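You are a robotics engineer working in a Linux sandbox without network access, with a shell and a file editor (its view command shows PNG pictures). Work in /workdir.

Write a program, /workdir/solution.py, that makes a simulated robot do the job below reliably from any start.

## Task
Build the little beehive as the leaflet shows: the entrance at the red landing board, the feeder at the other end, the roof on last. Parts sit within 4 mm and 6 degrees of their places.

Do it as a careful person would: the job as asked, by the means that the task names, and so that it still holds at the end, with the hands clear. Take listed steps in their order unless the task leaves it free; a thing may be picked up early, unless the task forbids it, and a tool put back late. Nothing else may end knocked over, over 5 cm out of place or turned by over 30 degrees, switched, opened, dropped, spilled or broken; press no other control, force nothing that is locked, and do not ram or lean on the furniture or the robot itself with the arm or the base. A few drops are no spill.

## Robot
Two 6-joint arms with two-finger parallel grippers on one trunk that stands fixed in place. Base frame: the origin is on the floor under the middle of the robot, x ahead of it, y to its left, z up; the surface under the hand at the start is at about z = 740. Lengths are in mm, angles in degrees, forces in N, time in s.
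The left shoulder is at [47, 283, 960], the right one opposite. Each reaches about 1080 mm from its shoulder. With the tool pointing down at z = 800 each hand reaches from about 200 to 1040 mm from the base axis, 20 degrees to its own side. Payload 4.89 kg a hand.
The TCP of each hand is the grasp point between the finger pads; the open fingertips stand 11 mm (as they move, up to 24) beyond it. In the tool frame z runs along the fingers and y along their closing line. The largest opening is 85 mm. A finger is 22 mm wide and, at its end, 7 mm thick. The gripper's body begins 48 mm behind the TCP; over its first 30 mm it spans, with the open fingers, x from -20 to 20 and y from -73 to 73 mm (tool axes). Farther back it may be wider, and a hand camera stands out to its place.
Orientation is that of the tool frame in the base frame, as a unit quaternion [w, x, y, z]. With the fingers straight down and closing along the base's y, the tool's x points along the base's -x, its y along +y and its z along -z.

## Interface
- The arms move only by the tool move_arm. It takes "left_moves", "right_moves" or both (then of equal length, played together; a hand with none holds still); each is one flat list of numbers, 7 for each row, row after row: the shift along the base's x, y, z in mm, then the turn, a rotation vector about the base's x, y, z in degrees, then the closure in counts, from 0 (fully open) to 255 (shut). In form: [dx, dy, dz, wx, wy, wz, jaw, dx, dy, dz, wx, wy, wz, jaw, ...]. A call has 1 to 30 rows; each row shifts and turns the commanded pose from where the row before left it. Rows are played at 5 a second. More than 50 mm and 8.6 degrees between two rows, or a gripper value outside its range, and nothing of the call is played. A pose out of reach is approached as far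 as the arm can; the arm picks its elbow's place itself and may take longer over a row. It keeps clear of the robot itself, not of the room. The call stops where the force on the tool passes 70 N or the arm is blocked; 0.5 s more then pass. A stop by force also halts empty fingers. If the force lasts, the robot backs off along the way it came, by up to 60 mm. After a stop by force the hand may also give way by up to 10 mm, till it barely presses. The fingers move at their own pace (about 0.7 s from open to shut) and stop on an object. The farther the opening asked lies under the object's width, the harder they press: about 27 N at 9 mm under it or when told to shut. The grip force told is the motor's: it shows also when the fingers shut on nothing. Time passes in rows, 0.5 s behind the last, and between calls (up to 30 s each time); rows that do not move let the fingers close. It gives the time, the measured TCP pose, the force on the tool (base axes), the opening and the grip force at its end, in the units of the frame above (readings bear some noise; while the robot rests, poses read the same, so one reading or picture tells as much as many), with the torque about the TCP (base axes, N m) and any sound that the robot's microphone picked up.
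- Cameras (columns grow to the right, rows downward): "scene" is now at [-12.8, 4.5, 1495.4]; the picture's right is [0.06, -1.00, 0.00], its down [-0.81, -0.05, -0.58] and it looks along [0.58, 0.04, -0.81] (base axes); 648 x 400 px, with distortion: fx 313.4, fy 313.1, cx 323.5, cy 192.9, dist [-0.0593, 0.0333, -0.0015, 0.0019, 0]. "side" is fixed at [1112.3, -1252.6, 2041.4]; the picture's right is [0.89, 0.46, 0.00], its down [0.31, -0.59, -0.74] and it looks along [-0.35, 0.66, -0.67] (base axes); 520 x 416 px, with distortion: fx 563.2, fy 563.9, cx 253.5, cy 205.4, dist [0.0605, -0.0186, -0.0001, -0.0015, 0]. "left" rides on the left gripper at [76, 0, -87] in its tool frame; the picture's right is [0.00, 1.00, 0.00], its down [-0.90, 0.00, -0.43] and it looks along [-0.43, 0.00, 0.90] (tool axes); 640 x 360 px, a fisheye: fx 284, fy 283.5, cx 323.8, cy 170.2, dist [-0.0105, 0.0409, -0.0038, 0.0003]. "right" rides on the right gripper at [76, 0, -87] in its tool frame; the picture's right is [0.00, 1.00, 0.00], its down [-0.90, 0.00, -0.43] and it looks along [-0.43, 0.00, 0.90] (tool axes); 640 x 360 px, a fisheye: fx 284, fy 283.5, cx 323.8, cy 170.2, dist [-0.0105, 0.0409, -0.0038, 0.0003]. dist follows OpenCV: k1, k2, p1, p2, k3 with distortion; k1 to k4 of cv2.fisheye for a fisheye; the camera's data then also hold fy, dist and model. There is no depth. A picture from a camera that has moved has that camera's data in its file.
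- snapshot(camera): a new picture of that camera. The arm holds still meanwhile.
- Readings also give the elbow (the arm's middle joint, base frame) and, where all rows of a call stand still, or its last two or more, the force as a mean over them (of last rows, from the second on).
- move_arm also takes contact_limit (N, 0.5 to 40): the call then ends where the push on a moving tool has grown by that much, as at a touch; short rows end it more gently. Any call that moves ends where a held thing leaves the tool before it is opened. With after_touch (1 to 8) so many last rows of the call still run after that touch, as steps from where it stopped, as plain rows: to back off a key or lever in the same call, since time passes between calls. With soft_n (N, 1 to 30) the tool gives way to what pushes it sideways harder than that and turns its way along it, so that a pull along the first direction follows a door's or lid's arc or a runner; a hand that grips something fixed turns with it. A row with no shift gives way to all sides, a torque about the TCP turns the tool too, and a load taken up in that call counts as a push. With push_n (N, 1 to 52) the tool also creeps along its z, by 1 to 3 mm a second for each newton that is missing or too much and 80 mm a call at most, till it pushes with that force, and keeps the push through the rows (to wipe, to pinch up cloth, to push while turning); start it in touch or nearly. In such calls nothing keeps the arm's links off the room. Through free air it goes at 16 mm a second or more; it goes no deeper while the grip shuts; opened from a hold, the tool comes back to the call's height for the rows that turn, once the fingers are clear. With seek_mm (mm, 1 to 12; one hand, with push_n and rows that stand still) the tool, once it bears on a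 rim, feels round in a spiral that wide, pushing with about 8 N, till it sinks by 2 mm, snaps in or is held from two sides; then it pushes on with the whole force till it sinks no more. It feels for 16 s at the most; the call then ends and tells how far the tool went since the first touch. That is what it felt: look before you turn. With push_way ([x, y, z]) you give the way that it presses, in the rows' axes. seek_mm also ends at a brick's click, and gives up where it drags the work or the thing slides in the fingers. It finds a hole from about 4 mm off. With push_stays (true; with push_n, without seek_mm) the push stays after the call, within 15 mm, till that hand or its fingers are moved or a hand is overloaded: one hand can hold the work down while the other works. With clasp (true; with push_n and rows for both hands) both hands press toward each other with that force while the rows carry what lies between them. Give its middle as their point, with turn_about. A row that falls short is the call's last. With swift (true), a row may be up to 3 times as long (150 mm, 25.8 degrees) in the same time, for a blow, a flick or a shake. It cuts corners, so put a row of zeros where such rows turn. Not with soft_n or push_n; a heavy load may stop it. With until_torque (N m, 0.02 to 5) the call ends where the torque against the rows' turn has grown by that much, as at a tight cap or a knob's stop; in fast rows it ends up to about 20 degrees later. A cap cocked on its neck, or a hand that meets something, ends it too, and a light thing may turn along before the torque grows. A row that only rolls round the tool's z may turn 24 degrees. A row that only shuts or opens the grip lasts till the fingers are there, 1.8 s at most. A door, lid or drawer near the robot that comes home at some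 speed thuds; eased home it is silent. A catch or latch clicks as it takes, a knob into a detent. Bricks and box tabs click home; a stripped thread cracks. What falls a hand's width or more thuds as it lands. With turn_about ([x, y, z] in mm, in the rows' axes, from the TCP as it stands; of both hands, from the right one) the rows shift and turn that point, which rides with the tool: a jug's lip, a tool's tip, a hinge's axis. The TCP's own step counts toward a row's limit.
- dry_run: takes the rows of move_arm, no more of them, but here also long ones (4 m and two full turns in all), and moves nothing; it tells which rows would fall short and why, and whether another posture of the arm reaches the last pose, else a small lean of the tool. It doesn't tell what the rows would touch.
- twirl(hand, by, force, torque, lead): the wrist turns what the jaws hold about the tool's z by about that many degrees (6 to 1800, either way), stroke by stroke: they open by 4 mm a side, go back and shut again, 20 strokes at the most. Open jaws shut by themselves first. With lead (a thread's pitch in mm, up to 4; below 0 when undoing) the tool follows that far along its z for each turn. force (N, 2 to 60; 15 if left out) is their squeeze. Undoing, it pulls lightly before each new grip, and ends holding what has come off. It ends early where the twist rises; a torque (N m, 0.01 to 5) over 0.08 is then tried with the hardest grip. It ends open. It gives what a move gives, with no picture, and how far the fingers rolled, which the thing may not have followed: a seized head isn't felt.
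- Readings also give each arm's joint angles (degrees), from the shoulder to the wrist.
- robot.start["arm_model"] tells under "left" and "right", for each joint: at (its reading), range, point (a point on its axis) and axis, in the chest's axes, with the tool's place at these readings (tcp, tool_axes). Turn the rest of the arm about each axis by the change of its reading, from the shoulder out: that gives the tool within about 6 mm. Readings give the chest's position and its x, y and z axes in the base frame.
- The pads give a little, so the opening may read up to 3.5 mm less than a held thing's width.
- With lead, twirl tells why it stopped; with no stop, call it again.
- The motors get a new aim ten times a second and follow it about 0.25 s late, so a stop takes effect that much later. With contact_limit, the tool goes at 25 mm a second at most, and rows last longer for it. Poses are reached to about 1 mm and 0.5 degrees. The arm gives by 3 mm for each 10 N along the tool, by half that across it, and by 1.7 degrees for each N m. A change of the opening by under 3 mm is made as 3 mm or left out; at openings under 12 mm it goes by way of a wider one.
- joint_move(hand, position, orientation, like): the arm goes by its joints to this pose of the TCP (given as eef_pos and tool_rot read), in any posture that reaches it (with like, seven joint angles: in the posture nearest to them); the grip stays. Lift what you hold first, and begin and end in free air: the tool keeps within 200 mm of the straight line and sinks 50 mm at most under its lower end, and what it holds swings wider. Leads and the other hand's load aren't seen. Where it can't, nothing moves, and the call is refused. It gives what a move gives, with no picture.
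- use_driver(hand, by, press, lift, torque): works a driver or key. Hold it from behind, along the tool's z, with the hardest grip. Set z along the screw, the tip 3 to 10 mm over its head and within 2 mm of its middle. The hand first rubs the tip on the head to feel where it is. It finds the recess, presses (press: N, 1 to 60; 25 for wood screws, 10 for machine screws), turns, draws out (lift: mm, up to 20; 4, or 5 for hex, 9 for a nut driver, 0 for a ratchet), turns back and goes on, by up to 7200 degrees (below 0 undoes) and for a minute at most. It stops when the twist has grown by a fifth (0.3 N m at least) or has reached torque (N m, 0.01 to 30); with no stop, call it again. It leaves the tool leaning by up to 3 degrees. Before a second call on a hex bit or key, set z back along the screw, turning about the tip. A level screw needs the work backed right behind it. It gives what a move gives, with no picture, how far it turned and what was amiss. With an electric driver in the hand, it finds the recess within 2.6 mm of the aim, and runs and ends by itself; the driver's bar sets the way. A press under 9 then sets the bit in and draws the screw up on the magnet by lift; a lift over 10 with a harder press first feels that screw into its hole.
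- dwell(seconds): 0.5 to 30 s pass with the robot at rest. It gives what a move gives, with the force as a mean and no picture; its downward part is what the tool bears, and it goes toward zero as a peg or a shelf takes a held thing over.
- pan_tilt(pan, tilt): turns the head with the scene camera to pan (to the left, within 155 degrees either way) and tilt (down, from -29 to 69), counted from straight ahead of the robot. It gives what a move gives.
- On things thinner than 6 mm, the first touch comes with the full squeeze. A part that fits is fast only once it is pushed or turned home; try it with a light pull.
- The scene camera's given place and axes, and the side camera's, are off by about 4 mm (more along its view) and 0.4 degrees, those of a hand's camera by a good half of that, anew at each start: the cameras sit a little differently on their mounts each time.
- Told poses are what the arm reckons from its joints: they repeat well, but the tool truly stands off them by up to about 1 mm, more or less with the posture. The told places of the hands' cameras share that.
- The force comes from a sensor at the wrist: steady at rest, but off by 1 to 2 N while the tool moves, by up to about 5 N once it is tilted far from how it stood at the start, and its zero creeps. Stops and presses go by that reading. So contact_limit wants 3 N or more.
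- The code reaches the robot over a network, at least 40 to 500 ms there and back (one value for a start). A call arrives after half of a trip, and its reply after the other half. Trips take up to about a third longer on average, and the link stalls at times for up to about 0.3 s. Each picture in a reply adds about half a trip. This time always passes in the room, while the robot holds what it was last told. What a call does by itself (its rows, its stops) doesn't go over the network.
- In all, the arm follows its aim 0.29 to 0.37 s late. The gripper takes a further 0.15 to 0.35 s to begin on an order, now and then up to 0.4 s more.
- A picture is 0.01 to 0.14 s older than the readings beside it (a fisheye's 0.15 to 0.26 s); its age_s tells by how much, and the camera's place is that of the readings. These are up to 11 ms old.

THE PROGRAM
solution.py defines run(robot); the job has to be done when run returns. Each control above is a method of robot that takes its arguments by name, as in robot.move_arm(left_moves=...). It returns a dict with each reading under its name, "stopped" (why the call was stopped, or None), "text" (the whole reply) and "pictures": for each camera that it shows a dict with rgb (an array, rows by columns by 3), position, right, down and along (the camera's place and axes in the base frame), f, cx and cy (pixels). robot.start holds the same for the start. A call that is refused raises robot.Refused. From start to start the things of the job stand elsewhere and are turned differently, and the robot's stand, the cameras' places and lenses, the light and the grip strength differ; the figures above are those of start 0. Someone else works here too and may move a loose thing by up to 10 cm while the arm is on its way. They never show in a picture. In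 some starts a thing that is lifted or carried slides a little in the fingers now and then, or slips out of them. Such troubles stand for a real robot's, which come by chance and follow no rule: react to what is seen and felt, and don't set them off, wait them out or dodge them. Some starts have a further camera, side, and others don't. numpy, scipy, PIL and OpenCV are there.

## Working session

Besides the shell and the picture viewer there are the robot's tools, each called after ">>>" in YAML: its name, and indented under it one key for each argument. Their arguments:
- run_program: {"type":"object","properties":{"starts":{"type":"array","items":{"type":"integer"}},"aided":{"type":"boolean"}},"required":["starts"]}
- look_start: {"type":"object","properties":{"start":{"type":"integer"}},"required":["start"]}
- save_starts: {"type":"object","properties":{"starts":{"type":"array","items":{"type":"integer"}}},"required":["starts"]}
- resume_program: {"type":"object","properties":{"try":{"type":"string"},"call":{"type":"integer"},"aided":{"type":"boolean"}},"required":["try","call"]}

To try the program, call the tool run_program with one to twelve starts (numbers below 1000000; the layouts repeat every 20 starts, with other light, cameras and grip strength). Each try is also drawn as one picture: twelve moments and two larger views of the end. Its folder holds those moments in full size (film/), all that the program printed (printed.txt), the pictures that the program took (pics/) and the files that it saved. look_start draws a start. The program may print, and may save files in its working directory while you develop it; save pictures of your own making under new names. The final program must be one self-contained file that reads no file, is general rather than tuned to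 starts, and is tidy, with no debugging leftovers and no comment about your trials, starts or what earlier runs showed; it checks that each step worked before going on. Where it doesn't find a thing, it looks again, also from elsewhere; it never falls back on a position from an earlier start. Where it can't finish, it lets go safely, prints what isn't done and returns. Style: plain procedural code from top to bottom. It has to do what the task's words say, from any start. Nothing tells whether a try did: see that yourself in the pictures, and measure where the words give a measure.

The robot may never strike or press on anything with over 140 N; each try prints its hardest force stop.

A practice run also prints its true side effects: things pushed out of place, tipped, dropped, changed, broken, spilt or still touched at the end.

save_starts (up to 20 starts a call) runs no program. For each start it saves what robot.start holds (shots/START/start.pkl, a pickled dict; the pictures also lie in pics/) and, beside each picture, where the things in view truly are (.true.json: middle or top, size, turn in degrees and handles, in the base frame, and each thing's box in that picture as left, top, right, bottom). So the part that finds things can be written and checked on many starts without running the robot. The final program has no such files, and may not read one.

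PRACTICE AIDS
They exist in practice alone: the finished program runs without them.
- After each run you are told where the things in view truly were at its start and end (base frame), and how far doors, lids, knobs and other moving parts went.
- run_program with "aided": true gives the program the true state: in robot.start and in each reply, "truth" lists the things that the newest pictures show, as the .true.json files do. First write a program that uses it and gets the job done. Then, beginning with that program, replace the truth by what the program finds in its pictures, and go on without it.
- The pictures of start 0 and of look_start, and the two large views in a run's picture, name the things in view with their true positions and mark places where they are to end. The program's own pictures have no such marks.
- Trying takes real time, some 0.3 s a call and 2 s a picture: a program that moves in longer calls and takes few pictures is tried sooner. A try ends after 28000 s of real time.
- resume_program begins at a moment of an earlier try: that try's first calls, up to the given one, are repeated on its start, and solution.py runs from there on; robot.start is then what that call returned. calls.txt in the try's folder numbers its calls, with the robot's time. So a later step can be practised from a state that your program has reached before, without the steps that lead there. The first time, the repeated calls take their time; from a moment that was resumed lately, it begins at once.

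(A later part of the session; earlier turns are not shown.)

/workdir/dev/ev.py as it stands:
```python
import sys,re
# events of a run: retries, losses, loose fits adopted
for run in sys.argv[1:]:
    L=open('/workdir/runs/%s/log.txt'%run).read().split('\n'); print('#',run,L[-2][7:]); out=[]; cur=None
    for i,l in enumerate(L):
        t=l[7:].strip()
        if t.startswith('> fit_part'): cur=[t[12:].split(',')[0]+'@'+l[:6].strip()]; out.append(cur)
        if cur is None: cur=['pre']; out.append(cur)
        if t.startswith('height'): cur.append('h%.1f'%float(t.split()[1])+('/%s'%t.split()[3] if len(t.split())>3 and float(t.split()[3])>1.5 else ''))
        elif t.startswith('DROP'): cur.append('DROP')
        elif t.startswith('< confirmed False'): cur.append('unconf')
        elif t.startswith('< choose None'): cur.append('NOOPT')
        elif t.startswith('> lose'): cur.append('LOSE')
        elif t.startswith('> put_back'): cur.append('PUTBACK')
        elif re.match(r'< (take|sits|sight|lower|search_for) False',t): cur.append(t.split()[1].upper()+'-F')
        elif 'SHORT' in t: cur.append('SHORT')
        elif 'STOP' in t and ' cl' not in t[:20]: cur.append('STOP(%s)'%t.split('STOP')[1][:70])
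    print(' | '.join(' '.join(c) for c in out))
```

>>> run_program:
  starts: [120,123,124,131]
  aided: true

```text
start 120: the program ran to its end; ended at 1931 s after 579 calls; force stops 0; side effects: none; picture: runs/028_start120/film.png
truly, at the start (base frame, mm): grooved post middle [370.0, 130.0, 810.0], turned -90.0 degrees; grooved post middle [370.0, 72.0, 810.0], turned -90.0 degrees; grooved post middle [370.0, 14.0, 810.0], turned -90.0 degrees; grooved post middle [370.0, -44.0, 810.0], turned -90.0 degrees; notched side wall middle [652.0, 318.0, 803.0], turned -90.0 degrees; notched side wall middle [610.0, 318.0, 803.0], turned -90.0 degrees; plain end wall middle [568.0, 388.0, 803.0], turned -90.0 degrees; entrance wall middle [563.0, 248.0, 803.0], turned -90.0 degrees; entrance slide middle [662.0, 104.0, 747.0], turned -134.0 degrees; syrup feeder middle [602.0, -225.0, 799.0], turned -90.0 degrees; comb frame middle [602.0, -261.0, 800.0], turned -90.0 degrees; comb frame middle [602.0, -297.0, 800.0], turned -90.0 degrees; comb frame middle [602.0, -333.0, 800.0], turned -90.0 degrees; comb frame middle [602.0, -369.0, 800.0], turned -90.0 degrees; comb frame middle [602.0, -405.0, 800.0], turned -90.0 degrees; crown board middle [406.0, -357.0, 752.0], turned -89.0 degrees
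truly, at the end (base frame, mm): grooved post middle [606.0, -156.0, 803.0], turned -89.0 degrees; grooved post middle [470.0, 128.0, 815.0], turned 90.0 degrees; grooved post middle [604.0, 129.0, 815.0], turned 0.0 degrees; grooved post middle [471.0, -108.0, 816.0], turned -178.0 degrees; notched side wall middle [470.0, 11.0, 819.0], turned -90.0 degrees; notched side wall middle [606.0, -27.0, 839.0], turned 91.0 degrees; plain end wall middle [568.0, 388.0, 803.0], turned -90.0 degrees; entrance wall middle [563.0, 248.0, 803.0], turned -90.0 degrees; entrance slide middle [662.0, 104.0, 747.0], turned -134.0 degrees; syrup feeder middle [602.0, -226.0, 799.0], turned -90.0 degrees; comb frame middle [602.0, -261.0, 800.0], turned -90.0 degrees; comb frame middle [602.0, -297.0, 800.0], turned -90.0 degrees; comb frame middle [602.0, -333.0, 800.0], turned -90.0 degrees; comb frame middle [602.0, -369.0, 800.0], turned -90.0 degrees; comb frame middle [602.0, -405.0, 800.0], turned -90.0 degrees; crown board middle [406.0, -357.0, 752.0], turned -89.0 degrees
solution.py:1795: UserWarning: Gimbal lock detected. Setting third angle to zero since it is not possible to uniquely determine all angles.
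  if isinstance(x, (list, tuple)): return '(' + ', '.join(_short(i) for i in x[:6]) + ')'
solution.py:1805: UserWarning: Gimbal lock detected. Setting third angle to zero since it is not possible to uniquely determine all angles.
  log('<', name, _short(r), *([_short(a[name != 'sits'] if name != 'confirmed' else THINGS[-1])] if name in ('sits', 'take', 'confirmed', 'grasp') else []))
Not fitted: stopped

start 123: the program ran to its end; ended at 1123 s after 318 calls; force stops 0; side effects: none; picture: runs/028_start123/film.png
truly, at the start (base frame, mm): grooved post middle [270.0, 130.0, 810.0], turned -90.0 degrees; grooved post middle [270.0, 72.0, 810.0], turned -90.0 degrees; grooved post middle [270.0, 14.0, 810.0], turned -90.0 degrees; grooved post middle [270.0, -44.0, 810.0], turned -90.0 degrees; notched side wall middle [552.0, 318.0, 803.0], turned -90.0 degrees; notched side wall middle [510.0, 318.0, 803.0], turned -90.0 degrees; plain end wall middle [468.0, 388.0, 803.0], turned -90.0 degrees; entrance wall middle [463.0, 248.0, 803.0], turned -90.0 degrees; entrance slide middle [270.0, -86.0, 781.0], turned 0.0 degrees; syrup feeder middle [502.0, -225.0, 799.0], turned -90.0 degrees; comb frame middle [502.0, -261.0, 800.0], turned -90.0 degrees; comb frame middle [502.0, -297.0, 800.0], turned -90.0 degrees; comb frame middle [502.0, -333.0, 800.0], turned -90.0 degrees; comb frame middle [502.0, -369.0, 800.0], turned -90.0 degrees; comb frame middle [502.0, -405.0, 800.0], turned -90.0 degrees; crown board middle [295.0, -348.0, 752.0], turned -93.0 degrees
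truly, at the end (base frame, mm): grooved post middle [502.0, -108.0, 816.0], turned -92.0 degrees; grooved post middle [502.0, 128.0, 816.0], turned 0.0 degrees; grooved post middle [368.0, 128.0, 815.0], turned 90.0 degrees; grooved post middle [368.0, -108.0, 816.0], turned 178.0 degrees; notched side wall middle [369.0, 11.0, 819.0], turned -90.0 degrees; notched side wall middle [503.0, 11.0, 819.0], turned 90.0 degrees; plain end wall middle [392.0, 220.0, 782.0], turned -92.0 degrees; entrance wall middle [467.0, 248.0, 803.0], turned -90.0 degrees; entrance slide middle [270.0, -86.0, 781.0], turned 0.0 degrees; syrup feeder middle [502.0, -225.0, 799.0], turned -90.0 degrees; comb frame middle [502.0, -261.0, 800.0], turned -90.0 degrees; comb frame middle [502.0, -297.0, 800.0], turned -90.0 degrees; comb frame middle [502.0, -333.0, 800.0], turned -90.0 degrees; comb frame middle [502.0, -369.0, 800.0], turned -90.0 degrees; comb frame middle [502.0, -405.0, 800.0], turned -90.0 degrees; crown board middle [295.0, -348.0, 752.0], turned -93.0 degrees
Not fitted: stopped

start 124: the program ran to its end; ended at 1377 s after 399 calls; force stops 0; side effects: none; picture: runs/028_start124/film.png
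truly, at the start (base frame, mm): grooved post middle [470.0, 130.0, 810.0], turned -90.0 degrees; grooved post middle [470.0, 72.0, 810.0], turned -90.0 degrees; grooved post middle [470.0, 14.0, 810.0], turned -90.0 degrees; grooved post middle [470.0, -44.0, 810.0], turned -90.0 degrees; notched side wall middle [752.0, 318.0, 803.0], turned -90.0 degrees; notched side wall middle [710.0, 318.0, 803.0], turned -90.0 degrees; plain end wall middle [668.0, 388.0, 803.0], turned -90.0 degrees; entrance wall middle [663.0, 248.0, 803.0], turned -90.0 degrees; entrance slide middle [470.0, -86.0, 781.0], turned 0.0 degrees; syrup feeder middle [702.0, -225.0, 799.0], turned -90.0 degrees; comb frame middle [702.0, -261.0, 800.0], turned -90.0 degrees; comb frame middle [702.0, -297.0, 800.0], turned -90.0 degrees; comb frame middle [702.0, -333.0, 800.0], turned -90.0 degrees; comb frame middle [702.0, -369.0, 800.0], turned -90.0 degrees; comb frame middle [702.0, -405.0, 800.0], turned -90.0 degrees; crown board middle [507.0, -315.0, 752.0], turned -95.0 degrees
truly, at the end (base frame, mm): grooved post middle [702.0, -109.0, 816.0], turned -90.0 degrees; grooved post middle [568.0, 128.0, 815.0], turned 91.0 degrees; grooved post middle [702.0, 128.0, 815.0], turned 0.0 degrees; grooved post middle [568.0, -109.0, 816.0], turned 180.0 degrees; notched side wall middle [568.0, 9.0, 819.0], turned -90.0 degrees; notched side wall middle [703.0, 10.0, 819.0], turned 90.0 degrees; plain end wall middle [634.0, 128.0, 819.0], turned 0.0 degrees; entrance wall middle [635.0, -114.0, 819.0], turned 0.0 degrees; entrance slide middle [470.0, -86.0, 781.0], turned 0.0 degrees; syrup feeder middle [702.0, -225.0, 799.0], turned -90.0 degrees; comb frame middle [702.0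, -261.0, 800.0], turned -90.0 degrees; comb frame middle [702.0, -297.0, 800.0], turned -90.0 degrees; comb frame middle [702.0, -333.0, 800.0], turned -90.0 degrees; comb frame middle [702.0, -369.0, 800.0], turned -90.0 degrees; comb frame middle [702.0, -405.0, 800.0], turned -90.0 degrees; crown board middle [507.0, -315.0, 752.0], turned -95.0 degrees
solution.py:1795: UserWarning: Gimbal lock detected. Setting third angle to zero since it is not possible to uniquely determine all angles.
  if isinstance(x, (list, tuple)): return '(' + ', '.join(_short(i) for i in x[:6]) + ')'
solution.py:1805: UserWarning: Gimbal lock detected. Setting third angle to zero since it is not possible to uniquely determine all angles.
  log('<', name, _short(r), *([_short(a[name != 'sits'] if name != 'confirmed' else THINGS[-1])] if name in ('sits', 'take', 'confirmed', 'grasp') else []))
The hive is built.

start 131: the program ran to its end; ended at 1472 s after 375 calls; force stops 0; side effects: none; picture: runs/028_start131/film.png
truly, at the start (base frame, mm): grooved post middle [270.0, 230.0, 810.0], turned -90.0 degrees; grooved post middle [270.0, 172.0, 810.0], turned -90.0 degrees; grooved post middle [270.0, 114.0, 810.0], turned -90.0 degrees; grooved post middle [270.0, 56.0, 810.0], turned -90.0 degrees; notched side wall middle [552.0, 418.0, 803.0], turned -90.0 degrees; notched side wall middle [510.0, 418.0, 803.0], turned -90.0 degrees; plain end wall middle [468.0, 488.0, 803.0], turned -90.0 degrees; entrance wall middle [463.0, 348.0, 803.0], turned -90.0 degrees; entrance slide middle [591.0, 128.0, 747.0], turned -178.0 degrees; syrup feeder middle [502.0, -125.0, 799.0], turned -90.0 degrees; comb frame middle [502.0, -161.0, 800.0], turned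 -90.0 degrees; comb frame middle [502.0, -197.0, 800.0], turned -90.0 degrees; comb frame middle [502.0, -233.0, 800.0], turned -90.0 degrees; comb frame middle [502.0, -269.0, 800.0], turned -90.0 degrees; comb frame middle [502.0, -305.0, 800.0], turned -90.0 degrees; crown board middle [300.0, -245.0, 752.0], turned -84.0 degrees
truly, at the end (base frame, mm): grooved post middle [502.0, -9.0, 816.0], turned -90.0 degrees; grooved post middle [368.0, 228.0, 815.0], turned 90.0 degrees; grooved post middle [368.0, -8.0, 816.0], turned -180.0 degrees; grooved post middle [502.0, 228.0, 815.0], turned 0.0 degrees; notched side wall middle [368.0, 110.0, 819.0], turned -90.0 degrees; notched side wall middle [502.0, 109.0, 819.0], turned 90.0 degrees; plain end wall middle [288.0, 283.0, 775.0], turned -162.0 degrees; entrance wall middle [467.0, 348.0, 803.0], turned -90.0 degrees; entrance slide middle [592.0, 128.0, 747.0], turned -176.0 degrees; syrup feeder middle [502.0, -125.0, 799.0], turned -90.0 degrees; comb frame middle [502.0, -161.0, 800.0], turned -90.0 degrees; comb frame middle [502.0, -197.0, 800.0], turned -90.0 degrees; comb frame middle [502.0, -233.0, 800.0], turned -90.0 degrees; comb frame middle [502.0, -269.0, 800.0], turned -90.0 degrees; comb frame middle [502.0, -305.0, 800.0], turned -90.0 degrees; crown board middle [300.0, -245.0, 752.0], turned -84.0 degrees
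solution.py:1795: UserWarning: Gimbal lock detected. Setting third angle to zero since it is not possible to uniquely determine all angles.
  if isinstance(x, (list, tuple)): return '(' + ', '.join(_short(i) for i in x[:6]) + ')'
solution.py:1805: UserWarning: Gimbal lock detected. Setting third angle to zero since it is not possible to uniquely determine all angles.
  log('<', name, _short(r), *([_short(a[name != 'sits'] if name != 'confirmed' else THINGS[-1])] if name in ('sits', 'take', 'confirmed', 'grasp') else []))
Not fitted: stopped
```

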